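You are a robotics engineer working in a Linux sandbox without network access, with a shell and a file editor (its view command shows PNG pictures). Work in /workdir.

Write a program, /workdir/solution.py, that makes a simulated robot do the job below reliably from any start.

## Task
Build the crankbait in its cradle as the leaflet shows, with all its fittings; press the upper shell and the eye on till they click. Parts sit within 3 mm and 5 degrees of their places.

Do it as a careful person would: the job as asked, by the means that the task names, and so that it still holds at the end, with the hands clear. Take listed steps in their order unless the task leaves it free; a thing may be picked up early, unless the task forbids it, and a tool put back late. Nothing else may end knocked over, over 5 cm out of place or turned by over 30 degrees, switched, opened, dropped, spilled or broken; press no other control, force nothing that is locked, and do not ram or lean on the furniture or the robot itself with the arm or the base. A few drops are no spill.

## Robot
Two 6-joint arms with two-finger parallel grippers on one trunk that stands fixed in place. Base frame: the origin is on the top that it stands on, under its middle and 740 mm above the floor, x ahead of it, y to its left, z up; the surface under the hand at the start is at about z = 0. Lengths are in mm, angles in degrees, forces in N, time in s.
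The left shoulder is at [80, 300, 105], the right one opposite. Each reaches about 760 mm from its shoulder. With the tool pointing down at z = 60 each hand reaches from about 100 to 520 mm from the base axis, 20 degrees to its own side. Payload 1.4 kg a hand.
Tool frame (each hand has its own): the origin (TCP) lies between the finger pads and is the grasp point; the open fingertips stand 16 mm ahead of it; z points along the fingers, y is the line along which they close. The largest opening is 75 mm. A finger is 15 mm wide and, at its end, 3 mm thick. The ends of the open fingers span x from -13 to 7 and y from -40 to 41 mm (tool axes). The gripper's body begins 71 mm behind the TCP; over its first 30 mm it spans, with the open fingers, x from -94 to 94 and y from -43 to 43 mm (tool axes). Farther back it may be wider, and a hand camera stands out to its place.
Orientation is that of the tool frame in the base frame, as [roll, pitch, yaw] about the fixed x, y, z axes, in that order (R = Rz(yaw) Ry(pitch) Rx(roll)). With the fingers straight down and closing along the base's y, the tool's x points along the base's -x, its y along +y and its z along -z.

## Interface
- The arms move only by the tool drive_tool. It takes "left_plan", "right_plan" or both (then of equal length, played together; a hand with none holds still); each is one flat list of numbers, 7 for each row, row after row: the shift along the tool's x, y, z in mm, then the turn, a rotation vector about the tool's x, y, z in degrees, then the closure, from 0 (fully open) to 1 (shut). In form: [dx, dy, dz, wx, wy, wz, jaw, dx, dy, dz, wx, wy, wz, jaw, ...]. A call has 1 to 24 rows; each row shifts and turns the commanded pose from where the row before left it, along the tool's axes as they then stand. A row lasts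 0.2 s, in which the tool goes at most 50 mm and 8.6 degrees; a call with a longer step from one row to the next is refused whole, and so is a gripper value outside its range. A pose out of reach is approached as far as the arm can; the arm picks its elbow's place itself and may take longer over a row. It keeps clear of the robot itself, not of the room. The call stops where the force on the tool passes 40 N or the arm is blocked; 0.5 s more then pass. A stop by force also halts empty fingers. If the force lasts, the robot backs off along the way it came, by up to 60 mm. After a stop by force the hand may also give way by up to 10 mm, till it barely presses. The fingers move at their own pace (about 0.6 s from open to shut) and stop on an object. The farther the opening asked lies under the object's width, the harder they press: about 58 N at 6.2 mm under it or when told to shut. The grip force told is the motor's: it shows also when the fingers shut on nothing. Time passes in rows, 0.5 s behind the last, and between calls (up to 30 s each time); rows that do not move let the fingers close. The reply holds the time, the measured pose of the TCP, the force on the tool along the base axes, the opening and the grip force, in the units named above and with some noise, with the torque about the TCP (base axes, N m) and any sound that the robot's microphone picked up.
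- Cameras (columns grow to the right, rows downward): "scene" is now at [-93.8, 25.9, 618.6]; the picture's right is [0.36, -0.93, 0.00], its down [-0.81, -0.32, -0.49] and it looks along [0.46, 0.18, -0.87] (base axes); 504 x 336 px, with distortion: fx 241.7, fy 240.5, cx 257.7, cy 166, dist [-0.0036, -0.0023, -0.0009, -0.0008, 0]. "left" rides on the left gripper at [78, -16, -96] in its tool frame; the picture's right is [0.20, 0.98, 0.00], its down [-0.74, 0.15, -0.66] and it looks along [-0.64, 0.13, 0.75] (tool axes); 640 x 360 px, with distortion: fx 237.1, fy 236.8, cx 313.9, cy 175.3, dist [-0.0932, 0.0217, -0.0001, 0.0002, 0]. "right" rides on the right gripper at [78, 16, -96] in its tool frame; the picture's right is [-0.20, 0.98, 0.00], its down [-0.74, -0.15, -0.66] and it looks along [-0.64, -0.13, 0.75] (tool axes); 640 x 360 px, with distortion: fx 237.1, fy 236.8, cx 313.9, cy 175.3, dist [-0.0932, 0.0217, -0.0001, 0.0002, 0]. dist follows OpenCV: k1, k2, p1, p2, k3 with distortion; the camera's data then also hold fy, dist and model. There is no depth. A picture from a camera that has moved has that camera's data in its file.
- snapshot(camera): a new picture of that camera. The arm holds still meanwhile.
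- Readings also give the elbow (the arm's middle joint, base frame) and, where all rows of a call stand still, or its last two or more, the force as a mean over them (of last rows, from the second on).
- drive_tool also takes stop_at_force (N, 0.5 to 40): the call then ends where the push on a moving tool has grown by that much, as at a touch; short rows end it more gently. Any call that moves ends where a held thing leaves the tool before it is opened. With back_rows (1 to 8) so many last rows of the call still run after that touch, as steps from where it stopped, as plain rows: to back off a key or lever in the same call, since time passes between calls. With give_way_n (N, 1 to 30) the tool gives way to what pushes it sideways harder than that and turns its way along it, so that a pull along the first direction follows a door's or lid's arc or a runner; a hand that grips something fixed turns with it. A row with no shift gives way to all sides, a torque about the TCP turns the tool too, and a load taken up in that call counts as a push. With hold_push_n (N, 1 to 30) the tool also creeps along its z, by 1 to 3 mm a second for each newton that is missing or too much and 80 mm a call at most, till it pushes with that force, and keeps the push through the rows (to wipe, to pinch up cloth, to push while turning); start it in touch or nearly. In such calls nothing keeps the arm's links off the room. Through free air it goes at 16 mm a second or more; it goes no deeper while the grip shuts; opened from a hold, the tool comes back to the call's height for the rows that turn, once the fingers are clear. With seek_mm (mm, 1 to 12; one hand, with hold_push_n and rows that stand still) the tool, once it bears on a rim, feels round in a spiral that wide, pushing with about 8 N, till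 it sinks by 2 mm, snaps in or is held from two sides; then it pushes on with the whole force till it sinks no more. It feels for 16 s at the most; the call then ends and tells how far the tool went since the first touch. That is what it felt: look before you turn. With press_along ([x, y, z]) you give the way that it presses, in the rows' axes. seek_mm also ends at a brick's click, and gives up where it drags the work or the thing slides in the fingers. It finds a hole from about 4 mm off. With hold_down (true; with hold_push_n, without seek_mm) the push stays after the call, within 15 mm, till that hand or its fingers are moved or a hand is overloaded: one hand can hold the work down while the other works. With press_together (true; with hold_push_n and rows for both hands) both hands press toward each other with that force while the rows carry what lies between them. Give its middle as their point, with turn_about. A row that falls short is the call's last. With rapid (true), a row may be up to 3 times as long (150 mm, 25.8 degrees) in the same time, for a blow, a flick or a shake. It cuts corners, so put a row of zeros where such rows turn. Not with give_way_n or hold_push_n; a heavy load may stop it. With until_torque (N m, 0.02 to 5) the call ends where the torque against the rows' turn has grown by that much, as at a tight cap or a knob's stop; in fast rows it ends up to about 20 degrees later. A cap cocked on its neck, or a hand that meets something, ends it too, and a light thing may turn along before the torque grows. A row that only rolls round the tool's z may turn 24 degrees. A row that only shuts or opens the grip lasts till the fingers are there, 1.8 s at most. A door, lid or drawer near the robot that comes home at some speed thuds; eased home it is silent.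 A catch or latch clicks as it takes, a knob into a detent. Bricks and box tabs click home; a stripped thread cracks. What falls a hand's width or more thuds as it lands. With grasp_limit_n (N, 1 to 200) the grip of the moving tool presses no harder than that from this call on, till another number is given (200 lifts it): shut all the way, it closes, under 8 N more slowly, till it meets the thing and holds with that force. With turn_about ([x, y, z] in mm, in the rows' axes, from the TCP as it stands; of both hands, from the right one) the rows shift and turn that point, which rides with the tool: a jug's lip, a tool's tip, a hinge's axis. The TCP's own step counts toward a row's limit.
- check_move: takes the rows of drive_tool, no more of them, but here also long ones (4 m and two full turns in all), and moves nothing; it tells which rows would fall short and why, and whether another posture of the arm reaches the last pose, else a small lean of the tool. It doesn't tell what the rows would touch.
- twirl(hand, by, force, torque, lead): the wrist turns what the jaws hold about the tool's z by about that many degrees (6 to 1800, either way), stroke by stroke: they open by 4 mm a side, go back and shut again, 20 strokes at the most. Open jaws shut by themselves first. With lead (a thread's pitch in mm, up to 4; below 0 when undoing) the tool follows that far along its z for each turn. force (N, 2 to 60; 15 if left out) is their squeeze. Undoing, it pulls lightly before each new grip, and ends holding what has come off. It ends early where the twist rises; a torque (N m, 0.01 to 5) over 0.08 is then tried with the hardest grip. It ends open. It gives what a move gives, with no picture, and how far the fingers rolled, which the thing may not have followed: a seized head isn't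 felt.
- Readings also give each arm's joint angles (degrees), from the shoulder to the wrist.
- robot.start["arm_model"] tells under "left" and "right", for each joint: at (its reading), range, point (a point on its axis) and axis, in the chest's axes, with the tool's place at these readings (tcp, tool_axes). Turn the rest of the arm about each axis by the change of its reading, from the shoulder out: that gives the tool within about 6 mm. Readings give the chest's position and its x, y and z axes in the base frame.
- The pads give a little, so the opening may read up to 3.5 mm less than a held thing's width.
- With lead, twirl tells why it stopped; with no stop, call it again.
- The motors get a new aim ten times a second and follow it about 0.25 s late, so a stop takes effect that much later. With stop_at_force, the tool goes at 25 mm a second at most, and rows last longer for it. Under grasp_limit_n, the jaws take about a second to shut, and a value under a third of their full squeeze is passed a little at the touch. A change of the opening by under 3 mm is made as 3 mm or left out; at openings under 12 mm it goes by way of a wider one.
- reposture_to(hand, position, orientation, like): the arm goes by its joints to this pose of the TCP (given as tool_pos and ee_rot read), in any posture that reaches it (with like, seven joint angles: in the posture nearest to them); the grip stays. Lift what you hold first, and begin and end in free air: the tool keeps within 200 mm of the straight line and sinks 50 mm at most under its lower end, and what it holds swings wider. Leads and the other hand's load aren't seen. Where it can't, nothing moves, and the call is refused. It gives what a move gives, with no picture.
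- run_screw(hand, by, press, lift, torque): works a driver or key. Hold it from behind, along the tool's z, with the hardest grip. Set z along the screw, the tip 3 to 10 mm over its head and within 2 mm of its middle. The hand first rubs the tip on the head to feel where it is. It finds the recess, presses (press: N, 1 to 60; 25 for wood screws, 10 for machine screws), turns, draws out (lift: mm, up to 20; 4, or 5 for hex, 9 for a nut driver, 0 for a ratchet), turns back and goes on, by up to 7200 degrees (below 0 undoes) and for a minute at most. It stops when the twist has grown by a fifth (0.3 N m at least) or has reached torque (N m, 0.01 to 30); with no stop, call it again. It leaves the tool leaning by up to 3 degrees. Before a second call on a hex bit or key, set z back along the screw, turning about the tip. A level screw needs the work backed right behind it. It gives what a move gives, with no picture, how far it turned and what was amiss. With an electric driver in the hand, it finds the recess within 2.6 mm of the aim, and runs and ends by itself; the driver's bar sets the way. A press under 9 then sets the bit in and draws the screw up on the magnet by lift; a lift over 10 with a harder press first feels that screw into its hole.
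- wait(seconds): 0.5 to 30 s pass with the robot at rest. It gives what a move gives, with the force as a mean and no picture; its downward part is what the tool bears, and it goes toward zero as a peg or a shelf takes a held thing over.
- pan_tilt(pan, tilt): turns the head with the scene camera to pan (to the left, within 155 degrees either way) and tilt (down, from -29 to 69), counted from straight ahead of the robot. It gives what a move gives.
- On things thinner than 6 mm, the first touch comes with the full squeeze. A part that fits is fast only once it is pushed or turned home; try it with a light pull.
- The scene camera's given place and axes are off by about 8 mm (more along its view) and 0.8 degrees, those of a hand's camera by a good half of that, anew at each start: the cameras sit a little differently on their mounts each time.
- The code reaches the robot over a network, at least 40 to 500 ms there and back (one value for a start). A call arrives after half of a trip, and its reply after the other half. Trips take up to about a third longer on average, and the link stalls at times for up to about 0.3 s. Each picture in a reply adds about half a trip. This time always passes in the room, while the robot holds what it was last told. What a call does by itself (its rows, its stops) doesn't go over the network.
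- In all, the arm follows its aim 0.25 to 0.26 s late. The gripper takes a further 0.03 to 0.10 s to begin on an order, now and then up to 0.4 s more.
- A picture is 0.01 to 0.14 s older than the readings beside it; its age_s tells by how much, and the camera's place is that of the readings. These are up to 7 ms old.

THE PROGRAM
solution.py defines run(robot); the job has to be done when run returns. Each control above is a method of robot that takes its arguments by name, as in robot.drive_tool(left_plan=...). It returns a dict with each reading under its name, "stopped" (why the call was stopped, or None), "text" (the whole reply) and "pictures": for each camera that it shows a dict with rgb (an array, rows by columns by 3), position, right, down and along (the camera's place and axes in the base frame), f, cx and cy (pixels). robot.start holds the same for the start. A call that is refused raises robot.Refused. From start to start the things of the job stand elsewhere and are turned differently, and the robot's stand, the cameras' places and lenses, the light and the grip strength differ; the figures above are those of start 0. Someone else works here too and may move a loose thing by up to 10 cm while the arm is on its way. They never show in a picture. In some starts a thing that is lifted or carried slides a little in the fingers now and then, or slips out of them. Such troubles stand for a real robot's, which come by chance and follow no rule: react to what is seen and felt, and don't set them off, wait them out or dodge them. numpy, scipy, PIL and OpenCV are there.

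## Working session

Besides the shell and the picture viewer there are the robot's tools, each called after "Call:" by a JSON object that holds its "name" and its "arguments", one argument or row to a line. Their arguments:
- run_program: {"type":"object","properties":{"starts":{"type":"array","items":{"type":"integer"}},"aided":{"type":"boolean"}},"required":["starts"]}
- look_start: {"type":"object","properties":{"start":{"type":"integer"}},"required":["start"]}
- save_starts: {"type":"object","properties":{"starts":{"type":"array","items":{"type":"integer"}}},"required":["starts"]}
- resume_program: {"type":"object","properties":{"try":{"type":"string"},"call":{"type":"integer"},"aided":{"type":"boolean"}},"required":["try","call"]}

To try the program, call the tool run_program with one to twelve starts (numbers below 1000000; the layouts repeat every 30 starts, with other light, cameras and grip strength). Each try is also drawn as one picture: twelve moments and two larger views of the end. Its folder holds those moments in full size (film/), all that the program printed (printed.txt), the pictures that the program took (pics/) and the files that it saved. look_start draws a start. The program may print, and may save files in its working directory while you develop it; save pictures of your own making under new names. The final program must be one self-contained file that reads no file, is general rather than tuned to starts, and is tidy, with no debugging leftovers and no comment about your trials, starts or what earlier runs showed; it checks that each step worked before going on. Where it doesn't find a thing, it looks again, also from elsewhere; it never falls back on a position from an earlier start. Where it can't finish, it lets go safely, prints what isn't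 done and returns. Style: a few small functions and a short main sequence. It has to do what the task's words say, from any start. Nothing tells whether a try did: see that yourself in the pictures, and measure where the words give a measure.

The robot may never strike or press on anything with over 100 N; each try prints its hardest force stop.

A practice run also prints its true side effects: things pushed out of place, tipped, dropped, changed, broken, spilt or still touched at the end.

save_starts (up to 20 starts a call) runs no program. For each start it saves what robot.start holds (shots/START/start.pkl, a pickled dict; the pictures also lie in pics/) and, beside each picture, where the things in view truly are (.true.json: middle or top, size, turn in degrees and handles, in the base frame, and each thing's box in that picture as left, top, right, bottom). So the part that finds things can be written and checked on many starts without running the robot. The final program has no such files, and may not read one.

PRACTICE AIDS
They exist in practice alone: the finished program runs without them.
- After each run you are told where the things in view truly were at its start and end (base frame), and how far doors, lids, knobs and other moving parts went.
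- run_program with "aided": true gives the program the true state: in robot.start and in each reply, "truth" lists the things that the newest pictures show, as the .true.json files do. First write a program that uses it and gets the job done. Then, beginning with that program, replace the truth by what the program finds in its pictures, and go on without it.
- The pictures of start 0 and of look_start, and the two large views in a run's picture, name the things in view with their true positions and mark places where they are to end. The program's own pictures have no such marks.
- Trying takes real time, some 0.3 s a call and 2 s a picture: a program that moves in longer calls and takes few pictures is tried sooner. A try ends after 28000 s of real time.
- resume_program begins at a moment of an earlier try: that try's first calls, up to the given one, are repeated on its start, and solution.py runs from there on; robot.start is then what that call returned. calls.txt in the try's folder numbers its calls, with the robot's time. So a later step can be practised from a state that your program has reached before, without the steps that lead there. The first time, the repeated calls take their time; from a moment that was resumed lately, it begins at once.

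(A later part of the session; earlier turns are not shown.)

```bash
cd /workdir && cat src/d_fit.py src/f_parts.py
```

```text
# ---------------------------------------------------------------- fitting shapes to pictures

SURE = .45


class Picture:
    """A picture, where its camera stood, and what stands in the way in it."""

    def __init__(self, data, camera=None):
        self.rgb = data['rgb']
        self.focal = np.array([data['f'], data.get('fy', data['f'])])
        self.centre = np.array([data['cx'], data['cy']])
        self.lens = np.array(data.get('dist', np.zeros(5)), float)
        self.size = np.array(self.rgb.shape[1::-1])
        told = frame([data['right'], data['down'], data['along']], data['position'])
        self.camera = told if camera is None else camera
        self.screens, self.above = [], None

    @functools.lru_cache(2)
    def hues(self):
        """Each pixel's colour, counted from the mat's; what glares passes for brass."""
        red, green, blue = cv2.split(np.log(cv2.GaussianBlur(np.float32(self.rgb), (0, 0), .7) + 8))
        hue = cv2.merge([red - green, blue - green])
        mat = within(hue, [(-.5, -.1), (-.4, .1)]) & (self.rgb[..., 1] > 40)
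        hue -= np.median(hue[::3, ::3][mat[::3, ::3]], axis=0)
        hue[self.rgb[..., 1] > 238] = np.mean(BRASS, 1)
        return hue

    @functools.lru_cache(4)
    def image(self, kind, soft=0):
        """The image to look for edges in: softened by so much, or else in linear light.

        Steel is told by its hue alone, and brass gets its colour back where it glares.
        """
        image = np.float32(self.rgb)
        if kind == 'steel':
            image[:] = np.interp(self.hues()[..., 1:], (0, .2), (180, 220))
        elif kind == 'brass':
            glare = grown(np.interp(image[..., 1], (225, 242), (0, 1)), 1)
            image[..., 2] *= cv2.GaussianBlur(1 - glare, (0, 0), .7)
        return cv2.GaussianBlur(image, (0, 0), soft) if soft else cv2.pow(image / 255, 2.2)

    def likeness(self, shape, T, shifts=np.zeros((1, 2))):
        """The share of a shape that has its colour, at each shift."""
        points = moved(T, shape.facing(T[2, :3]).inner)
        uv = self.pixels(points[self.shows(points, but=shape)])
        if shape.colour is None or len(uv) < 5:
            return np.ones(len(shifts))
        return within(sample(self.hues(), uv[:, None] + shifts), shape.colour).mean(0)

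    @property
    def eye(self):
        return self.camera[:3, 3]

    def pixels(self, points):
        p = moved(inv(self.camera), points)
        depth = np.maximum(p[..., 2], 1e-3)
        x, y = np.clip(p[..., 0] / depth, -3, 3), np.clip(p[..., 1] / depth, -3, 3)
        k1, k2, p1, p2, _ = self.lens
        r = x * x + y * y
        grow = 1 + k1 * r + k2 * r * r
        return np.stack([x * grow + 2 * p1 * x * y + p2 * (r + 2 * x * x),
                         y * grow + 2 * p2 * x * y + p1 * (r + 2 * y * y)], -1) * self.focal + self.centre

    def rays(self, pixels):
        K = np.diag([*self.focal, 1.])
        K[:2, 2] = self.centre
        flat = cv2.undistortPointsIter(np.array(pixels, float).reshape(-1, 1, 2), K, self.lens,
                                       None, None, (3, 30, 1e-6))[:, 0]
        return unit(np.c_[flat, np.ones(len(flat))] @ self.camera[:3, :3].T)

    def on_level(self, pixels, z):
        rays = self.rays(pixels)
        return self.eye + rays * (z - self.eye[2]) / np.minimum(rays[:, 2:], -1e-3)

    def shows(self, points, but=None, border=4):
        """Which points are in the frame and behind none of the screens."""
        uv = self.pixels(points)
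        seen = ((uv > border) & (uv < self.size - 1 - border)).all(1)
        for shape, T, margin in self.screens:
            if shape is not but:
                seen &= ~shape.hides(moved(inv(T), self.eye), moved(inv(T), points), margin)
        return seen

    def edges(self, shape, T):
        """A shape's visible edges: their points on it, pixels, normals and tints."""
        points, ways, tints = shape.facing(T[2, :3]).edges(moved(inv(T), self.eye))
        k = self.shows(moved(T, points), but=shape)
        uv = self.pixels(moved(T, points[k]))
        way = unit(self.pixels(moved(T, points[k] + .1 * ways[k])) - uv)
        return points[k], uv, np.c_[-way[:, 1], way[:, 0]], tints[k]


def within(hue, colour):
    return cv2.inRange(hue, *np.transpose(colour)) > 0


def grown(image, radius):
    return cv2.dilate(image, cv2.getStructuringElement(cv2.MORPH_ELLIPSE, (2 * radius + 1,) * 2))


def sample(image, uv, how=cv2.INTER_LINEAR):
    return cv2.remap(image, np.ascontiguousarray(uv, np.float32), None, how, borderMode=cv2.BORDER_REPLICATE)


def contrast(slope, tints):
    """The strength of colour slopes (edge, place, colour) of the kind that the tints ask."""
    strength, free = (slope @ np.float32(unit(tints))[..., None])[..., 0], ~tints.any(1)
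    strength[free] = np.sqrt(slope[free] ** 2 @ np.ones(3, np.float32))
    return strength


def find_edges(image, uv, normals, tints, reach):
    """How far along each normal the edge truly lies, and how much to trust that."""
    s = np.arange(-reach - 3, reach + 3.01, .25)
    line = uv[:, None] + s[:, None] * normals[:, None]
    aside = normals[:, None, ::-1] * [.6, -.6]
    light = sum(sample(image, line + k * aside, cv2.INTER_CUBIC) for k in (-1, 0, 1)) / 3
    shade = np.maximum(light, 1e-6) ** (1 / 2.2) * 255
    strength = contrast(4 * gaussian_filter1d(shade, 2, axis=1, order=1), tints)
    peak = (strength >= np.roll(strength, 1, 1)) & (strength >= np.roll(strength, -1, 1)) & (abs(s) <= reach)
    rank = np.sqrt(np.maximum(strength, 0)) * np.exp(-.7 * (s / reach) ** 2) * peak
    k, rows = rank.argmax(1), np.arange(len(uv))
    slope = gaussian_filter1d(light, 2, axis=1, order=1)
    inside = shade[rows, np.maximum(k - 8, 0)] + 10
    kind = np.where(tints.any(1)[:, None], tints / inside ** 1.2, slope[rows, k])
    slope = np.maximum(np.einsum('ijk,ik->ij', slope, kind), 0) + 1e-15
    offset = s[k]
    for _ in range(4):
        weight = slope * np.exp(-.5 * (s - offset[:, None]) ** 2)
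        offset = weight @ s / weight.sum(1)
    trust = np.clip((strength[rows, k] - 2.5) / 8, 0, 1) * peak[rows, k] * (abs(offset - s[k]) < 1)
    glare = ((shade.min(2) > 250) & (abs(s - offset[:, None]) < 2)).any(1)
    return offset, trust * np.where(glare, .3, 1)


class Fit:
    """A pose, the share of the edges that bear it out, and how well it is known."""

    def __init__(self, T, score=0., count=0, cov=None):
        self.T, self.score, self.count, self.cov = T, score, count, cov


def best(fits):
    return max(fits, key=lambda found: found.score, default=Fit(None))


def spread(*sigmas):
    return np.diag(np.square(np.array(sigmas, float)))


def upright(T, *sigmas):
    """A spread along the base's axes, told in the axes of a pose."""
    R = block_diag(T[:3, :3], T[:3, :3])
    return R.T @ spread(*sigmas) @ R


def fit(views, T, cov, reaches=(4, 3, 2, 1.5), prior=None):
    """Moves a pose till its shape's edges lie on those in the views (picture, shape).

    One more unknown for each view takes up that all edges may seem a little too far out.
    """
    prior = T if prior is None else prior
    blur, bleeds = views[0][1].blur, np.eye(len(views))
    firmness = np.linalg.inv(block_diag(cov, views[0][1].bleed ** 2 * bleeds))
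    for reach in reaches:
        J, miss, trust = [np.zeros((0, len(firmness)))], [[]], [[]]
        for (picture, shape), bleed in zip(views, bleeds):
            points, uv, normals, tints = picture.edges(shape, T)
            if len(points):
                offset, weight = find_edges(picture.image(shape.kind), uv, normals, tints, reach + blur - 1)
                nudged = picture.pixels(moved(T, points[:, None] + .01 * np.eye(3)))
                pull = np.einsum('ijk,ik->ij', nudged - uv[:, None], normals) / .01
                J.append(np.c_[pull, np.radians(np.cross(points, pull)), np.tile(bleed, (len(uv), 1))])
                miss.append(offset)
                trust.append(weight)
        J, miss, trust = np.vstack(J), np.concatenate(miss), np.concatenate(trust)
        off, change = np.r_[unstep(inv(prior) @ T), 0 * bleeds[0]], np.zeros(len(firmness))
        for width in blur * np.geomspace(reach, max(.3, reach / 5), 5):
            weight = trust / (1 + ((miss - J @ change) / width) ** 2) ** 2 / (.4 * blur ** 2) ** 2
            H = J.T @ (weight[:, None] * J) + firmness
            change = np.linalg.solve(H, J.T @ (weight * miss) - firmness @ off)
        T = T @ step(change[:6])
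    agree = np.minimum(1, 2 * trust) * np.exp(-((miss - J @ change) / (.8 * blur)) ** 4)
    colour = min(1, 6 / blur ** 2 * max(picture.likeness(shape, T)[0] for picture, shape in views))
    return Fit(T, colour * agree.sum() / max(len(agree), 15), len(agree), np.linalg.inv(H)[:6, :6])


def slide(picture, shape, T, reach):
    """The best shift of a shape across the picture, up to a reach in pixels: (score, pose)."""
    points, uv, normals, tints = picture.edges(shape, T)
    if len(points) < 10:
        return 0., T
    k = np.linspace(0, len(points) - 1, min(len(points), 120)).astype(int)
    uv, normals, tints = uv[k], normals[k], tints[k]
    stride = 1 if reach < 16 else 2
    s = np.arange(-reach, reach + 1, stride)
    shifts = np.stack(np.meshgrid(s, s), -1).reshape(-1, 2)
    soft = picture.image(shape.kind, .5 + .6 * stride)
    outer, inner = (sample(soft, np.float32(uv + side * normals)[:, None] + np.float32(shifts)) for side in (1, -1))
    score = np.tanh(contrast(outer - inner, tints) / 14).mean(0) - .05 * (shifts ** 2).sum(1) / reach ** 2
    score += .8 * np.minimum(picture.likeness(shape, T, shifts), .25)
    a, b = picture.rays([uv.mean(0), uv.mean(0) + shifts[score.argmax()]])
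    return score.max(), at(*picture.eye) @ turn(*np.degrees(np.cross(a, b))) @ at(*-picture.eye) @ T


def locate(picture, shape, guesses, cov, reach=12, keep=3):
    """The best fit of a shape near any of the guessed poses, with a spread in its own axes or sigmas in the base's."""
    slid = sorted(((*slide(picture, shape, T, reach), T) for T in guesses), key=lambda s: -s[0])
    fits = [fit([(picture, shape)], T, cov if np.ndim(cov) == 2 else upright(guess, *cov), (6, 4, 3, 2, 1.5), guess)
            for _, T, guess in slid[:keep]]
    return best(fits)



# ---------------------------------------------------------------- the parts and the ways to hold them

PAD, PADS = np.array([(7, -30), (7, 16), (-4.5, 16), (-47, -30)]), at(1, 0, 11)


class Grip:
    """A tool pose in a part's frame, and the part's width between the pads."""

    def __init__(self, T, width, cost=0.):
        self.T, self.width, self.cost = T, width, cost


def pinch(x, y, z, low, yaw, lean):
    """The tool pose with the pads on a point and the fingertips no lower than low."""
    corners = moved(hand(0, 0, 0, 0, lean), np.insert(PAD, 1, 0, axis=1))
    lowest = corners[:, 2].argmin()
    height = corners[:, 2] - corners[lowest, 2]
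    near = np.interp(z - low, height[lowest::-1], corners[lowest::-1, 0])
    far = np.interp(z - low, height[lowest:], corners[lowest:, 0])
    return at(x, y, low, yaw) @ hand(-min((near + far) / 2, near + 8), 0, -corners[lowest, 2], 0, lean)


def pinches(width, yaws, *holds, rest=np.eye(4), leans=range(-30, 41, 10)):
    """Grips at every lean for each hold (x, y, z, low, cost) on a part that lies in some pose of rest."""
    return [Grip(inv(rest) @ pinch(*hold, yaw, lean), width, cost) for *hold, cost in holds for yaw in yaws
            for lean in leans]


def shell_grips(z, *depths):
    return [grip for x in (-15, -30, 0, -45, 18)
            for grip in pinches(2 * half_width(x) + 1, (0, 180), *[(x, 0, z, low, cost + abs(x + 15) / 10)
                                                                   for low, cost in depths])]


def slug_grips(width):
    return [Grip(hand(0, 0, z, 0, lean) @ at(-1.25, 0, -13.5), width, cost)
            for z, leans, cost in [(15, range(-65, 66, 5), 0), (17.5, range(-65, 66, 5), 1), (14, (-110, -90, 90, 110), 4)]
            for lean in leans]


def hanger_grips():
    tipped = [Grip(hand(0, y, 1.25, yaw, lean) @ at(-1.25, 0, -13), 12.2, 6)
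              for y in (-17.5, -20) for yaw in (90, -90) for lean in (-65, -50, -35, 35, 50, 65)]
    holds = (0, -18.5, 1.5, -2.5, 0), (0, -20, 1.5, -2.5, 1), (0, -18.5, 1.5, -.6, 2), (0, -18.5, 1.5, .3, 4)
    return pinches(12.2, (90, -90), *holds) + tipped


def fin_grips():
    return pinches(44, (0, 180), (52, 0, 1.5, -2.5, 0), (52, 0, 1.5, -.6, 2), (52, 0, 1.5, .3, 4))


def lip_grips():
    return pinches(2.8, (0, 180), (14, 0, 7, 2, 0), (29, 0, 4, -4, 1))


def eye_grips():
    leans = -33, -20, 0, 20, 35, 45
    return (pinches(12, [0], (0, 0, 5.5, 2.8, 0), (0, 0, 6.5, 4.8, 5))
            + pinches(12, (0, 180), (0, 0, 6, 1.5, 5), rest=at(z=6) @ turn(y=90) @ at(z=-4.2), leans=leans)
            + pinches(12, [0], (0, 0, 4, .8, 5), rest=at(z=8) @ turn(x=180), leans=leans))


class Thing:
    """Something on the table. Its pose T, once known, may ride on an arm, a mark or another thing."""

    def __init__(self, name, shape):
        self.name, self.whole, self.host, self.anchor, self.offset, self.seen = name, shape, None, None, None, False
        self.slug, self.shell = shape in (WEIGHT, RATTLE), shape in (LOWER, UPPER)
        self.round, self.small = self.slug or shape is EYE, np.ptp(shape.corners[:, 0]) < 100

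    @property
    def shape(self):
        return self.whole if self.held else self.whole.sunk if self.inserted else self.whole.loose

    @property
    def known(self):
        return self.offset is not None and getattr(self.anchor, 'known', True)

    @property
    def held(self):
        return isinstance(self.anchor, Arm) or isinstance(self.anchor, Thing) and self.anchor.held

    @property
    def inserted(self):
        return self.host is not None and self.anchor is self.host

    @property
    def middle(self):
        return moved(self.T, self.shape.middle)

    @property
    def T(self):
        return self.offset if self.anchor is None else self.anchor.T @ self.offset

    def forget(self):
        self.anchor = self.offset = None

    def put(self, T, anchor=None):
        self.anchor, self.offset = anchor, T if anchor is None else inv(anchor.T) @ T


class Hook:
    """How a part is hooked in: the corner that dips first, its tilt, and from where it then slides home."""

    def __init__(self, corner, tilt, start):
        self.corner, self.way = corner, np.r_[-np.sign(start), 0]
        self.entry = at(*start) @ at(*corner) @ turn(*tilt) @ inv(at(*corner))


class Part(Thing):
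    """A thing that goes to a seat on its host; it starts to engage at a depth over that seat."""

    def __init__(self, name, shape, host, seat, depth, grips, on_board=None, hook=None, spots=()):
        super().__init__(name, shape)
        self.host, self.seat, self.depth, self.grips = host, seat, depth, grips
        self.on_board, self.hook, self.spots = on_board, hook, spots
        self.foot, self.rise = shape.corners[:, 2].min(), 3 if self.slug else 2 if shape is EYE else 0
        self.placed = self.flat = self.balked = False
        self.grip, self.clicks, self.tries = None, 0, 0

    @property
    def goal(self):
        return self.host.T @ self.seat

    def doubt(self):
        """Takes the part to be in its seat, till a look has shown whether it is."""
        self.placed = False
        self.put(self.goal, self.host)

    def twins(self, T):
        """The poses that look the same as this one."""
        turns = [turn(z=yaw) for yaw in range(0, 360, 15)] if self.round else [at()]
        flips = [at(), at(z=20) @ turn(x=180)] if self.slug else [at()]
        return np.array([T @ flip @ spin for flip in flips for spin in turns])


def leaflet(cradle):
    """The parts in the order in which they go in."""
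    lower = Part('lower shell', LOWER, cradle, at(z=24), 8, shell_grips(-3, (-8.5, 0), (-5, 3)))
    slugs = [Part(f'{name} {k % 2 + 1}', shape, lower, at(x, y, -10.5), 10.5, slug_grips(2 * radius - 1.2))
             for k, ((x, y, radius), (name, shape)) in
             enumerate(zip(POCKETS, 2 * [('weight', WEIGHT)] + 2 * [('rattle', RATTLE)]))]
    hangers = [Part(f'hanger {k + 1}', HANGER, lower, at(x, y, -3), 3, hanger_grips(), at(-66 + 50 * k, -52, 22.3),
                    Hook((8, 3, 0), (-11, 6), (-1.5, -1.5))) for k, (x, y) in enumerate(RECESSES)]
    diving_lip = Part('lip', LIP, lower, SLIT @ at(1.2), 11, lip_grips(), at(-75, 6, 26),
                      Hook((0, 1.4, -10.8), (-11, -4), (3, -1.4)))
    tail_fin = Part('fin', FIN, lower, at(65, 0, -3), 3, fin_grips(), at(21, -60, 22),
                    Hook((0, 6.5, 0), (-6, -11), (1.5, -1.5)))
    upper = Part('upper shell', UPPER, lower, at(), 10, shell_grips(6, (1.8, 0), (4.5, 3)),
                 spots=[(0, 0), (-42, 4), (50, 0)])
    return [lower, *slugs, *hangers, diving_lip, tail_fin, upper,
            Part('eye', EYE, upper, at(*SOCKET, 10), 4, eye_grips(), at(45, 10, 18), spots=[(0, 0)])]
```

```bash
cd /workdir && cat src/a_geo.py src/b_shape.py src/c_models.py && cat x8.py && cat lv.py && cat rp.py && cat q11.py && cat mk.sh
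```

```text
"""Builds the crankbait in its cradle, in the order of the leaflet.

Every thing is found by fitting its drawn shape to the edges in a hand camera's
picture. The arms are steered by those fits, since their own readings are off by
more than the half millimetre of play that the fittings have.
Lengths are in mm, angles in degrees; poses are 4 x 4 matrices.
"""
import contextlib
import functools
import itertools

import cv2
import numpy as np
from scipy.linalg import block_diag
from scipy.ndimage import gaussian_filter1d
from scipy.spatial import ConvexHull
from scipy.spatial.transform import Rotation

norm = np.linalg.norm
UP = np.array([0., 0., 1.])


class Trouble(Exception):
    """A step did not work."""


# ---------------------------------------------------------------- poses

def step(v):
    """The pose made of a shift v[:3] and a rotation vector v[3:]."""
    T = np.eye(4)
    T[:3, :3] = cv2.Rodrigues(np.radians(np.array(v[3:], float)))[0]
    T[:3, 3] = v[:3]
    return T


def unstep(T):
    return np.r_[T[:3, 3], Rotation.from_matrix(T[:3, :3]).as_rotvec(degrees=True)]


def at(x=0., y=0., z=0., yaw=0.):
    return step([x, y, z, 0, 0, yaw])


def turn(x=0., y=0., z=0.):
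    return step([0, 0, 0, x, y, z])


def frame(axes, origin):
    u, _, vt = np.linalg.svd(np.array(axes, float).T)
    T = at(*origin)
    T[:3, :3] = u @ vt
    return T


def inv(T):
    R = np.eye(4)
    R[:3, :3] = T[:3, :3].T
    R[:3, 3] = -T[:3, 3] @ T[:3, :3]
    return R


def moved(T, points):
    return np.asarray(points, float) @ T[:3, :3].T + T[:3, 3]


def unit(v):
    return v / (norm(v, axis=-1, keepdims=True) + 1e-12)


def yaw_of(T):
    return np.degrees(np.arctan2(T[1, 0], T[0, 0]))


def tilt_of(T):
    return np.degrees(np.arccos(np.clip(T[2, 2], -1, 1)))


def wrap(angle):
    return (angle + 180) % 360 - 180


# ---------------------------------------------------------------- shapes

def level(outline, z):
    return np.c_[np.array(outline, float), np.full(len(outline), z)]


def closed(outline, z):
    return level([*outline, outline[0]], z)


def prism(outline, low, high):
    return np.vstack([level(outline, low), level(outline, high)])


def box(x0, x1, y0, y1):
    return [(x0, y0), (x1, y0), (x1, y1), (x0, y1)]


def circle(x, y, radius, n=16):
    a = np.arange(n) * 2 * np.pi / n
    return np.c_[x + radius * np.cos(a), y + radius * np.sin(a)]


def lathe(*rings):
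    return np.vstack([level(circle(0, 0, radius, 24), z) for radius, z in rings])


def along(starts, ends, gap):
    """Points about a gap apart on the given segments, with their directions."""
    count = np.maximum(1, np.round(norm(ends - starts, axis=1) / gap)).astype(int)
    k = np.repeat(np.arange(len(count)), count)
    part = (np.arange(len(k)) - (np.cumsum(count) - count)[k] + .5) / count[k]
    return starts[k] + part[:, None] * (ends - starts)[k], unit(ends - starts)[k]


class Shape:
    """Convex solids, and lines drawn on them.

    A tint is the change of colour across an edge, from the inside outward or
    from the left of a line to its right; all zero if it may be any. Supports
    are further solids whose own edges are not looked for. Loose and sunk are the
    shapes that show of it on the table and in its seat.
    """
    blur = 1

    def __init__(self, colour, solids, tint=None, lines=(), gap=1., supports=()):
        self.solids, self.supports = [np.array(s, float) for s in solids], list(supports)
        self.faces = [np.unique(ConvexHull(s).equations.round(6), axis=0) for s in self.solids]
        self.balls = [(s.mean(0), norm(s - s.mean(0), axis=1).max()) for s in self.solids]
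        self.colour, self.tint, self.gap, self.loose, self.sunk = colour, tint, gap, self, self
        self.kind = 'steel' if self.blur > 1 else 'brass' if colour is BRASS else 'plain'
        self.bleed = .55 if colour is GREY and gap < 1 else .15
        inner = np.vstack([s.mean(0) + k * (s - s.mean(0)) for s in self.supports[:1] or self.solids for k in (.75, .45)])
        self.inner = inner[::len(inner) // 50 + 1]
        self.corners = np.vstack(self.solids + self.supports)
        self.middle, self.marks = (self.corners.min(0) + self.corners.max(0)) / 2, []
        for line, line_tint in lines:
            points, ways = along(line[:-1], line[1:], gap)
            self.marks.append((points, ways, np.tile(line_tint, (len(points), 1))))

    def hides(self, eye, points, margin=0., short=.6):
        """Which of the points have this shape between them and the eye."""
        hidden, rays = np.zeros(len(points), bool), points - eye
        length = norm(rays, axis=1)
        for faces, (centre, radius) in zip(self.faces, self.balls):
            toward = centre - eye
            near = toward @ toward - (rays @ toward / length) ** 2 < (radius + 2 * abs(margin)) ** 2
            if near.any():
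                rate = rays[near] @ faces[:, :3].T + 1e-9
                meet = (margin - faces[:, 3] - faces[:, :3] @ eye) / rate
                enter, leave = np.where(rate < 0, meet, 0).max(1), np.where(rate > 0, meet, np.inf).min(1)
                hidden[near] |= enter < np.minimum(leave, 1 - short / length[near])
        return hidden

    def facing(self, up):
        return self

    def edges(self, eye):
        """Points, directions and tints of the edges that show from the eye."""
        found = [(p[k], w[k], t[k]) for p, w, t in self.marks for k in [~self.hides(eye, p)]]
        for solid in self.solids if self.tint is not None else ():
            ahead = unit(solid.mean(0) - eye)
            side = unit(np.cross(ahead, [.31, .53, .79]))
            flat = (solid - eye) @ np.c_[side, np.cross(side, ahead)] / ((solid - eye) @ ahead)[:, None]
            rim = solid[cv2.convexHull(flat.astype(np.float32), returnPoints=False).ravel()]
            points, ways = along(rim, np.roll(rim, -1, 0), self.gap)
            outside = points + .3 * unit(np.cross(points - eye, ways))
            k = ~self.hides(eye, outside, short=-1000)
            found.append((points[k], ways[k], np.tile(self.tint, (k.sum(), 1))))
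        return [np.vstack(column) for column in zip(*found)]


class Steel(Shape):
    """A polished solid: its sides mirror the ground, and only what faces up shows grey, with a soft edge."""
    blur = 2

    def facing(self, up):
        heights = self.corners @ up
        return Shape(self.colour, [self.corners[heights > heights.max() - 4]], self.tint, gap=self.gap)


# ---------------------------------------------------------------- the things

ANY, LIGHTER, DARKER = (0, 0, 0), (1, 1, 1), (-1, -1, -1)
# A colour is a range of log(red / green) and of log(blue / green), both counted from the mat's.
MAT, WOOD = [(-.08, .075), (-.09, .06)], [(.3, .56), (-.36, -.02)]
GREY, CREAM, GREEN = [(.13, .28), (.1, .25)], [(.15, .3), (-.05, .09)], [(-.6, .5), (-1.6, -.38)]
BRASS, YELLOW = [(.1, .8), (-2, -.45)], [(.2, .65), (-2.5, -.5)]
ORANGE, RED = [(.5, 1.4), (-1.4, .05)], [(.75, 2), (-.22, .3)]
COLOURS = [[(-9., 9.), (-9., 9.)], MAT, WOOD, GREY, CREAM, GREEN, BRASS, YELLOW, ORANGE, RED]
FLANK = np.array([(-80, 3), (-77, 8), (-70, 14.5), (-58, 21), (-42, 25.5), (-25, 27), (-5, 26.5),
                  (17, 23.6), (38, 19.6), (58, 15.2), (80, 10)])
OUTLINE = np.vstack([FLANK * (1, -1), FLANK[::-1]])
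POCKETS = [(-30, 2, 7.6), (-7, 2, 7.6), (15, 4, 6.1), (36, 3, 6.1)]
RECESSES = [(-19, -16.9), (24, -12.4)]
SLIT = at(-52.4, -9.3, 0, 225)
SOCKET = (-60.5, 4)
SLAB = prism(box(-90, 90, -100, 100), 0, 12)


def half_width(x):
    return np.interp(x, *FLANK.T)


def belly(x0, x1):
    return [(x, -half_width(x)) for x in (x0, *(x for x in FLANK[:, 0] if x0 < x < x1), x1)]


def lower_shell():
    """Origin in the middle of the flat face; x toward the tail, the belly at -y."""
    rim = [(-80, 3), *belly(-80, -63.5)], [*belly(-60.5, -21.5)]
    for (x, y), end in zip(RECESSES, (21.5, 80)):
        rim[1].extend((x + u, y + v) for u, v in [(-2.5, -3.5), (-8.5, -3.5), (-8.5, 3.5),
                                                  (8.5, 3.5), (8.5, -3.5), (2.5, -3.5)])
        rim[1].extend(belly(x + 2.5, end))
    tail = [(80, 3.5), (71.5, 3.5), (71.5, 7), (64.5, 7)]
    rim[1].extend([*np.array(tail) * (1, -1), *tail[::-1], *FLANK[::-1]])
    slit = moved(SLIT, level([(11, -1.75), (0, -1.75), (0, 1.75), (11, 1.75)], 0))
    lines = [level(r, 0) for r in rim] + [slit] + [closed(circle(*p)[::-1], 0) for p in POCKETS]
    pegs = [prism(circle(x, y, 2.5, 8), 0, 5) for x, y in [(-48, 11), (54, 0)]]
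    return Shape(CREAM, [prism(OUTLINE, -14, 0), *pegs], lines=[(line, (-.6, -.6, -1)) for line in lines], gap=1.5)


def upper_shell():
    """Origin in the middle of the flat face, which lies downward."""
    body = np.vstack([prism(OUTLINE, 0, 7.6), level(OUTLINE * (.996, .972), 11.5), level(OUTLINE * (.96, .885), 14)])
    lines = [(closed(circle(*SOCKET, 6.5, 24), 14), (-.5, 1, -.5))]
    for x in -28 + 18.1 * np.arange(6):
        y = .8 * half_width(x)
        lines += [(level([(x + 3, -6), (x + 1.9, 0), (x + 1.9 + .098 * y, y)], 14), (.3, 1, 0)),
                  (level([(x - 1 - .156 * y, y), (x - 1, 0), (x + 1.1, -6)], 14), (.3, 1, 0))]
    return Shape(GREEN, [body], ANY, lines, gap=2)


def cradle():
    """Origin on the table under the shell's middle."""
    pins = [prism(circle(x, y, 4, 12), 10, 18) for x, y in
            [(-84.5, 0), (-40, 30.5), (-40, -30.5), (48, 22.2), (48, -22.2)]]
    lines = [(closed(box(-112, 135.5, -49, 49), 10), (-1, 0, -.6)), (closed(OUTLINE, 10), ANY)]
    return Shape(GREY, [*pins, prism(box(80.7, 111, -5, 5), 10, 21)], LIGHTER, lines, 2.5,
                 [prism(box(-113, 137, -50, 50), 0, 10)])


def board():
    """The board of the fittings; origin on the table under its middle."""
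    rings = [prism(circle(x, 70, radius, 24), 12.3, 16.4) for x, radius in [(-68, 12), (-22, 12), (24, 10.5), (68, 10.5)]]
    rails = prism(box(-67, -37, 0, 12), 12, 18)
    return Shape(WOOD, rings, (1, .5, 0), [(closed(box(-89.5, 89.5, -99.5, 99.5), 11.7), (-1, 0, 0))], 2.5, [SLAB, rails])


def hanger():
    """Origin under the middle of the T head; the ring lies toward -y."""
    turns = np.radians(np.linspace(-19, -341, 18))
    ring = np.c_[6.1 * np.sin(turns), 6.1 * np.cos(turns) - 17.5]
    rim = [*ring, (2, -3), (8, -3), (8, 3), (-8, 3), (-8, -3), (-2, -3)]
    solids = [prism(p, 0, 2.5) for p in (box(-8, 8, -3, 3), box(-2, 2, -13, 0), ring)]
    lines = closed(rim, 2.5), closed(circle(0, -17.5, 3.5)[::-1], 2.5)
    return Shape(GREY, solids, lines=[(line, ANY) for line in lines], gap=.7)


def fin():
    """Origin under the front of the T head; the blade lies toward +x."""
    blades = [[(17, -side), (17, 8 * side), (45, 22 * side), (59, 22 * side), (49, 0)] for side in (1, -1)]
    return Shape(RED, [prism(p, 0, 3) for p in (box(0, 6, -6.5, 6.5), box(1, 18, -3, 3), *blades)], (-.7, 1, 0))


def lip():
    """Stands on edge; origin in the middle of the tab's end, the blade toward +x."""
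    half = np.array([(15.3, 10.8), (21, 14), (40, 14), (46, 9.8), (48, 0)])
    plates = box(0, 17, -10.8, 10.8), [*half, *half * (1, -1)]
    creases = [(np.array([(x, -1.1, z * side), (x, 1.1, z * side)]), ANY)
               for x, z in [(0, 10.8), *half[1:]] for side in (1, -1)]
    return Shape(ORANGE, [prism(p, -1.4, 1.4)[:, [0, 2, 1]] for p in plates], (-1, 1.2, -.3), 2 * creases)


def eye():
    body = lathe((4.7, 0), (5.9, 2), (6, 4.5), (5.7, 7), (4.3, 8))
    return Shape(YELLOW, [body], (-.2, -.5, 1), [(closed(circle(0, 0, 3.3), 8), (1, 1, 0))], gap=.7)


def slug(radius, colour, tint):
    """A weight or rattle; origin in the middle of its foot."""
    rim = circle(0, 0, radius - 1.15, 24)
    ends = [(closed(rim, 20), (-.5, -.5, -1)), (closed(rim[::-1], 0), (-.5, -.5, -1))] if colour is GREY else []
    shape = Shape(colour, [lathe((radius - 1, 0), (radius, 1), (radius, 19), (radius - 1, 20))], tint, ends, .8)
    shape.loose = Steel(GREY, shape.solids, DARKER, gap=.8) if colour is GREY else shape
    shape.sunk = Shape(colour, [lathe((radius + .6, 10.5), (radius, 19), (radius - 1, 20))], tint, gap=.8)
    return shape


def fingers(opening):
    """The two fingers, in the tool frame."""
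    cuts = [(16, 7, -4.5, 0, 0, 2.8), (-9, 6.4, -27, .8, 1.2, 7.7), (-30, 6.5, -47, 1.6, 2.4, 16.2)]
    solids = []
    for side in (1, -1):
        rings = [[(x, side * (opening / 2 + y), z) for x, y in [(near, a), (near, thick), (far, b), (far, b + 2)]]
                 for z, near, far, a, b, thick in cuts]
        solids += [rings[0] + rings[1], rings[1] + rings[2]]
    return Shape(None, solids, ANY, gap=1.5)


def palm(opening):
    """What of the hand lies behind the fingertips and may stand in a picture."""
    cuts = [(-29, 7, -47, 16.5), (-55, 7, -60, 28), (-75, -4, -60, 28)]
    roots = [[(x, side * (opening / 2 + y), z) for z, near, far, thick in cuts
              for x, y in [(near, 0), (near, thick), (far, 1), (far, 8)]] for side in (1, -1)]
    return Shape(None, [*roots, prism(box(-94, -6, -50, 50), -130, -59)])


LOWER, UPPER, CRADLE, BOARD = lower_shell(), upper_shell(), cradle(), board()
RINGS = Shape(None, BOARD.solids, LIGHTER, gap=2)
HANGER, FIN, LIP, EYE = hanger(), fin(), lip(), eye()
WEIGHT, RATTLE = slug(6.9, GREY, LIGHTER), slug(5.5, BRASS, (-.25, 0, 1))
CAP=800
"""lv.py run [first_call last_call] : list looks; with v: montage of crops about the fingertips; f: full frames"""
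from dev import *
SH={'cradle':CRADLE,'board':BOARD,'lower':LOWER,'upper':UPPER,'weight':WEIGHT,'rattle':RATTLE,'hanger':HANGER,'lip':LIP,'fin':FIN,'eye':EYE}
exec(open('x_truth.py').read()); WSUNK,RSUNK,WLOOSE=WEIGHT.sunk,RATTLE.sunk,WEIGHT.loose
def load(run):
    f=open(sorted(glob.glob(f'runs/{run}*/log.pkl'),key=len)[0],'rb'); L=[]
    try:
        while True: L.append(pickle.load(f))
    except (EOFError,pickle.UnpicklingError): pass
    return L[0] if isinstance(L[0],list) else L
def pic_of(e):
    p=Picture(dict(rgb=e['rgb'] if e['rgb'].ndim==3 else cv2.imdecode(e['rgb'],1),f=e['cal'][0][0],fy=e['cal'][0][1],cx=e['cal'][1][0],cy=e['cal'][1][1],dist=e['cal'][2],right=[1,0,0],down=[0,1,0],along=[0,0,1],position=[0,0,0]),e['camera'])
    p.screens=[(fingers(e['opening']),e['tool'],1),(palm(e['opening']),e['tool'],1)]+[(SH[k.split()[0]],T,-1 if 'shell' in k else .5) for k,T in e['T'].items()]
    return p
def truth_of(e,name,near):
    n=NAMES.get(name) or NAMES.get(name[:-2]); L=[t for t in e['truth'] if t['name']==n]
    return min(L,key=lambda t:norm(t['centre']-near)) if L else None
if __name__=='__main__':
    L=load(sys.argv[1]); a,b=int(sys.argv[2]),int(sys.argv[3]); mode=sys.argv[4] if len(sys.argv)>4 else ''; ims=[]
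    for e in L:
        if not a<=e['n']<=b: continue
        if e['kind']=='note': print('  >>',e['text']); continue
        if e['kind']!='look':
            if 'c' in mode and e['kind']!='snapshot':
                r=e['r']; side='left' if 'left_plan' in e['kw'] else 'right'; print('     #%d'%e['n'],e['kind'],side,len(e['kw'].get(side+'_plan',[]))//7,'t',r['clock'],r[side+'_tool_pos'],'F',r[side+'_contact_force'],'open',r[side+'_opening'],r[side+'_grasp_force'],r['stopped'] or '')
            continue
        fits=[f for f in e['fits'] if f[0] and {'WLOOSE':'WEIGHT','WSUNK':'WEIGHT','RSUNK':'RATTLE'}.get(f[0][0],f[0][0]).lower()==e['tag'].split(' ')[0]]; txt=''
        if fits:
            f=fits[-1]; t=truth_of(e,e['tag'],f[1][:3,3]); txt='fit %s y%.1f t%.1f s%.2f n%d'%(f[1][:3,3].round(1),yaw_of(f[1]),tilt_of(f[1]),f[2],f[3])
            if t: txt+=' true %s y%d t%d'%([int(x) for x in t['centre']],t['yaw'],t['tilt'])
        if 'q' not in mode: print('#%d'%e['n'],e['tag'],e['where'],e['side'][0],'tip',moved(e['tool'],[1,0,16]).round(1),'o%.1f F%.1f'%(e['opening'],e['push']),''.join(s[0] for s in e['seen']),txt)
        if 'v' in mode or 'f' in mode:
            p=pic_of(e); last={}
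            for f in e['fits']:
                if f[0] and f[2]>.2: last[f[0][0]]=f[1]
            items=[(globals()[k],T) for k,T in last.items()] if 'n' not in mode else []
            if 'f' in mode: im=draw(p,items,1)
            else:
                c=p.pixels(fits[-1][1][:3,3]) if fits and 'p' in mode else p.pixels(moved(e['tool'],[0,0,22])); im=draw(p,items,1 if 'w' in mode else 2,(c,*((400,280) if 'w' in mode else (200,140))),.8)
            cv2.putText(im,'%d %s'%(e['n'],e['where'].split('<')[0]),(3,14),0,.5,(0,255,255),1); ims.append(im)
    if ims:
        if os.path.exists('v/a.png'): os.remove('v/a.png')
        mont(ims,'v/a.png',2 if 'f' in mode else 4 if len(ims)>6 else 3)
"""rp.py RUN ncalls : replays a log through the current source, with a profile"""
import sys,json,cProfile,pstats,resource,time
from dev import *
exec(open('src/z_main.py').read())
def entries(run):
    f=open('runs/'+run+'/log.pkl','rb')
    try:
        while True: yield pickle.load(f)
    except EOFError: pass
class End(Exception): pass
class Replay:
    class Refused(Exception): pass
    def __init__(s,run,cap):
        s.dir='runs/'+run; s.cap=cap; s.files=sorted(glob.glob(s.dir+'/pics/*.json'),key=lambda f:int(f.split('/')[-1].split('_')[0]))[3:]; s.n=0; s.start=next(entries(run)).get('start') or pickle.load(open('shots/%d/start.pkl'%(int(run.split('start')[1])%30),'rb'))
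        s.calls=[(e['kind'],e['r']) for e in entries(run) if e['kind'] not in('look','note','start')]; s.hw=0
    def next(s,kind):
        if s.n>=min(s.cap,len(s.calls)) or s.calls[s.n][0]!=kind: raise End('at %d wanted %s'%(s.n,kind))
        r=rss()
        if int(r[0])>s.hw+8: s.hw=int(r[0]); print(s.n,r,'cpu %.0f'%time.process_time(),[sys._getframe(k).f_code.co_name for k in range(2,7)])
        s.n+=1; return s.calls[s.n-1][1]
    def drive_tool(s,**k): return s.next('drive_tool')
    def snapshot(s,camera):
        r=s.next('snapshot'); f=s.files.pop(0)[:-5]; d=json.load(open(f+'.json')); d['rgb']=cv2.imread(f+'.png')[...,::-1].copy()
        return {**r,'pictures':{camera:d}}
if __name__=='__main__':
    pr=cProfile.Profile(); R=Replay(sys.argv[1],int(sys.argv[2]))
    try: pr.runcall(run,R)
    except End as e: print(e)
    print('rss',rss()); import io; o=io.StringIO(); pstats.Stats(pr,stream=o).sort_stats('cumtime').print_stats(30); print('\n'.join(l[:9]+l[9:18]+l[27:36]+l[45:].replace('/workdir/src/','')[:50] for l in o.getvalue().split('\n')[6:]))
from rp import *
def calviews(run):
    R=Replay(run,20); b=Bench(R); out=[]
    for arm in b.arms:
        V=[]
        for opening in (75,50,25):
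            arm.set_jaws(opening); p=arm.snapshot(); p.camera=at(); V.append((p,fingers(arm.opening))); p.opening=arm.opening
        out.append((arm,V))
    return out
def cal(arm,views):
    T=inv(arm.mount); cov = spread(4, 4, 4, .4, .4, .4)
    S=[locate(*view, [T], cov, 14) for view in views]
    return fit(views, best(S).T, cov, prior=T),S
if __name__=='__main__':
  ims=[]
  for run,k in [('022_start1',1),('022_start60',1),('022_start63',1),('022_start72',1)]:
    arm,V=calviews(run)[k]; f,S=cal(arm,V); print(run,[p.opening for p,_ in V],'told',arm.mount[:3,3],'fit',inv(f.T)[:3,3],'%.2f'%f.score,unstep(arm.mount@f.T),[(round(s.score,2),inv(s.T)[:3,3].round(1)) for s in S])
    for p,sh in V[::2]: ims.append(draw(p,[(sh,f.T)],2,((314,190),400,190),.7))
  mont(ims,'v/a.png',2)
#!/bin/bash
# mk.sh exp.py : experiment build; mk.sh : final build
if [ -n "$1" ]; then cat src/[a-z]_*.py x_common.py "$@" > solution.py; else cat src/[a-z]_*.py > solution.py; fi
python3 -c "import ast;ast.parse(open('solution.py').read())"
python3 chk.py
```

```bash
cd /workdir && sed -i 's/R=Replay(run,20); b=Bench(R)/R=Replay(run,20); R.hw=1e9; b=Bench(R)/' q11.py && python3 q11.py 2>&1 | head -20; cat x_common.py
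```

```text
022_start1 [75.1, 50.0, 25.2] told [ 78.96  16.46 -97.34] fit [ 75.22   6.92 -89.6 ] 0.44 [ 6.1   6.61 -6.08  0.76  1.37  1.33] [(np.float64(0.39), array([ 80.9,  16.4, -98.3])), (np.float64(0.41), array([ 79.7,  14.3, -97. ])), (np.float64(0.52), array([ 75.7,  10.9, -94.1]))]
022_start60 [75.0, 49.9, 25.1] told [ 74.91  16.06 -92.82] fit [ 78.02  14.55 -87.52] 0.20 [-3.47 -1.5  -6.17  0.64 -0.51  1.5 ] [(np.float64(0.38), array([ 79.6,  11.7, -88.6])), (np.float64(0.41), array([ 76.8,  18.1, -86.1])), (np.float64(0.48), array([ 78.2,  15.9, -86.4]))]
022_start63 [75.0, 50.0, 25.1] told [ 78.24  16.91 -97.1 ] fit [ 80.93  21.14 -98.19] 0.64 [-3.79 -3.65  0.3  -0.5  -0.69  0.19] [(np.float64(0.65), array([ 81. ,  21. , -98.4])), (np.float64(0.69), array([ 81.2,  21.3, -98.3])), (np.float64(0.59), array([ 82.8,  20.7, -99. ]))]
022_start72 [75.1, 49.9, 24.9] told [ 77.75  17.03 -97.42] fit [ 80.55  16.44 -96.3 ] 0.72 [-1.42  1.3   0.14 -0.16  0.87 -0.32] [(np.float64(0.7), array([ 80.3,  16. , -96.8])), (np.float64(0.7), array([ 80.4,  16.3, -96.5])), (np.float64(0.77), array([ 80.9,  16.4, -96.7]))]


import pickle, time, traceback, sys
np.set_printoptions(precision=1,suppress=True,linewidth=200)
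CAP=900; TAG=['']; PEND=[]; OUT=[]; SAID=['']
_print=print
def print(*a):
    s=' '.join(str(x) for x in a)
    if s!=SAID[0]: _print(s)
    SAID[0]=s
def log(e,keep=False):
    if not OUT: OUT.append(open('log.pkl','wb'))
    PEND.append(e)
    while len(PEND)>12: pickle.dump(PEND.pop(0),OUT[0])
    OUT[0].flush()
def dump():
    while PEND: pickle.dump(PEND.pop(0),OUT[0])
    OUT[0].flush()
class Cap(Exception): pass
class Spy:
    """counts calls, keeps texts and truth"""
    def __init__(s,robot,n=0): s.robot,s.start,s.n,s.truth,s.Refused=robot,robot.start,n,[],robot.Refused
    def __getattr__(s,name):
        if name.startswith('__'): raise AttributeError(name)
        def call(**kw):
            if s.n>=CAP: raise Cap()
            r=getattr(s.robot,name)(**kw); s.n+=1
            if name=='snapshot': s.truth=r.get('truth') or []
            else: s.last=r
            log(dict(kind=name,n=s.n,tag=TAG[0],kw=kw,where=sys._getframe(2).f_code.co_name+'<'+sys._getframe(3).f_code.co_name,r={k:v for k,v in r.items() if k not in('pictures','truth')}))
            if r.get('stopped') or 'heard' in r['text']: print('  #%d'%s.n,str(r.get('stopped') or '')[17:60],*[l[:50] for l in r['text'].split('\n') if 'heard' in l])
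            return r
        return call
def note_(bench,text): log(dict(kind='note',n=bench.robot.n,tag=TAG[0],text=text))
_look=Bench.look
def _logged(bench,arm):
    p=_look(bench,arm)
    e=dict(kind='look',n=bench.robot.n,tag=TAG[0],where=sys._getframe(1).f_code.co_name+'<'+sys._getframe(2).f_code.co_name+'<'+sys._getframe(3).f_code.co_name,side=arm.side,rgb=cv2.imencode('.png',p.rgb)[1],cal=(p.focal,p.centre,p.lens),camera=p.camera,tool=arm.T,q=arm.q,aim=arm.aim+arm.trim,opening=arm.opening,push=arm.push,
        T={t.name:t.T for t in bench.known()},seen=[t.name for t in bench.things if t.seen],truth=bench.robot.truth,fits=[],grip=arm.load.grip.T if arm.load else None)
    log(e); p.fits=e['fits']; return p
Bench.look=_logged
_locate=locate; _fit=fit
WSUNK,RSUNK,WLOOSE=WEIGHT.sunk,RATTLE.sunk,WEIGHT.loose
def note(picture,shape,f,guess):
    if hasattr(picture,'fits'): picture.fits.append(([k for k,v in globals().items() if v is shape][:1],f.T,f.score,f.count,guess))
    return f
def locate(picture,shape,guesses,cov,*a,**k): return note(picture,shape,_locate(picture,shape,guesses,cov,*a,**k),guesses[0])
def fit(views,T,*a,**k):
    f=_fit(views,T,*a,**k)
    return note(*views[-1],f,T) if sys._getframe(1).f_code.co_name in('track','seated') else f
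_advance=advance; _run=run
def advance(bench,part):
    if TAG[0]!=part.name: _print('#%d'%bench.robot.n,part.name,end='; ')
    TAG[0]=part.name; _advance(bench,part)
def spied(name,show):
    f=globals()[name]
    def g(bench,*a):
        r=f(bench,*a); t=show(r,*a); note_(bench,name+' '+t)
        if r is not None and not r: _print(name[:4]+'-',end=' ')
        return r
    globals()[name]=g
for _n in('hook_in','work_in'): spied(_n,lambda r,arm,part,seat,*_: '%s %s q %s'%(bool(r),seat.T[:3,:3].T@seat.miss(),arm.q.round()))
spied('seated',lambda r,part: str(r)); spied('press',lambda r,part,spot: '%s %s'%(r,spot))
spied('set_down',lambda r,*a: _print('aside',end=' ') or '')
def run(robot):
    robot=Spy(robot); log(dict(kind='start',n=-1,tag='',start=robot.start))
    try: _run(robot)
    except Cap: print('cap')
    except Exception: print(traceback.format_exc()[-700:])
```

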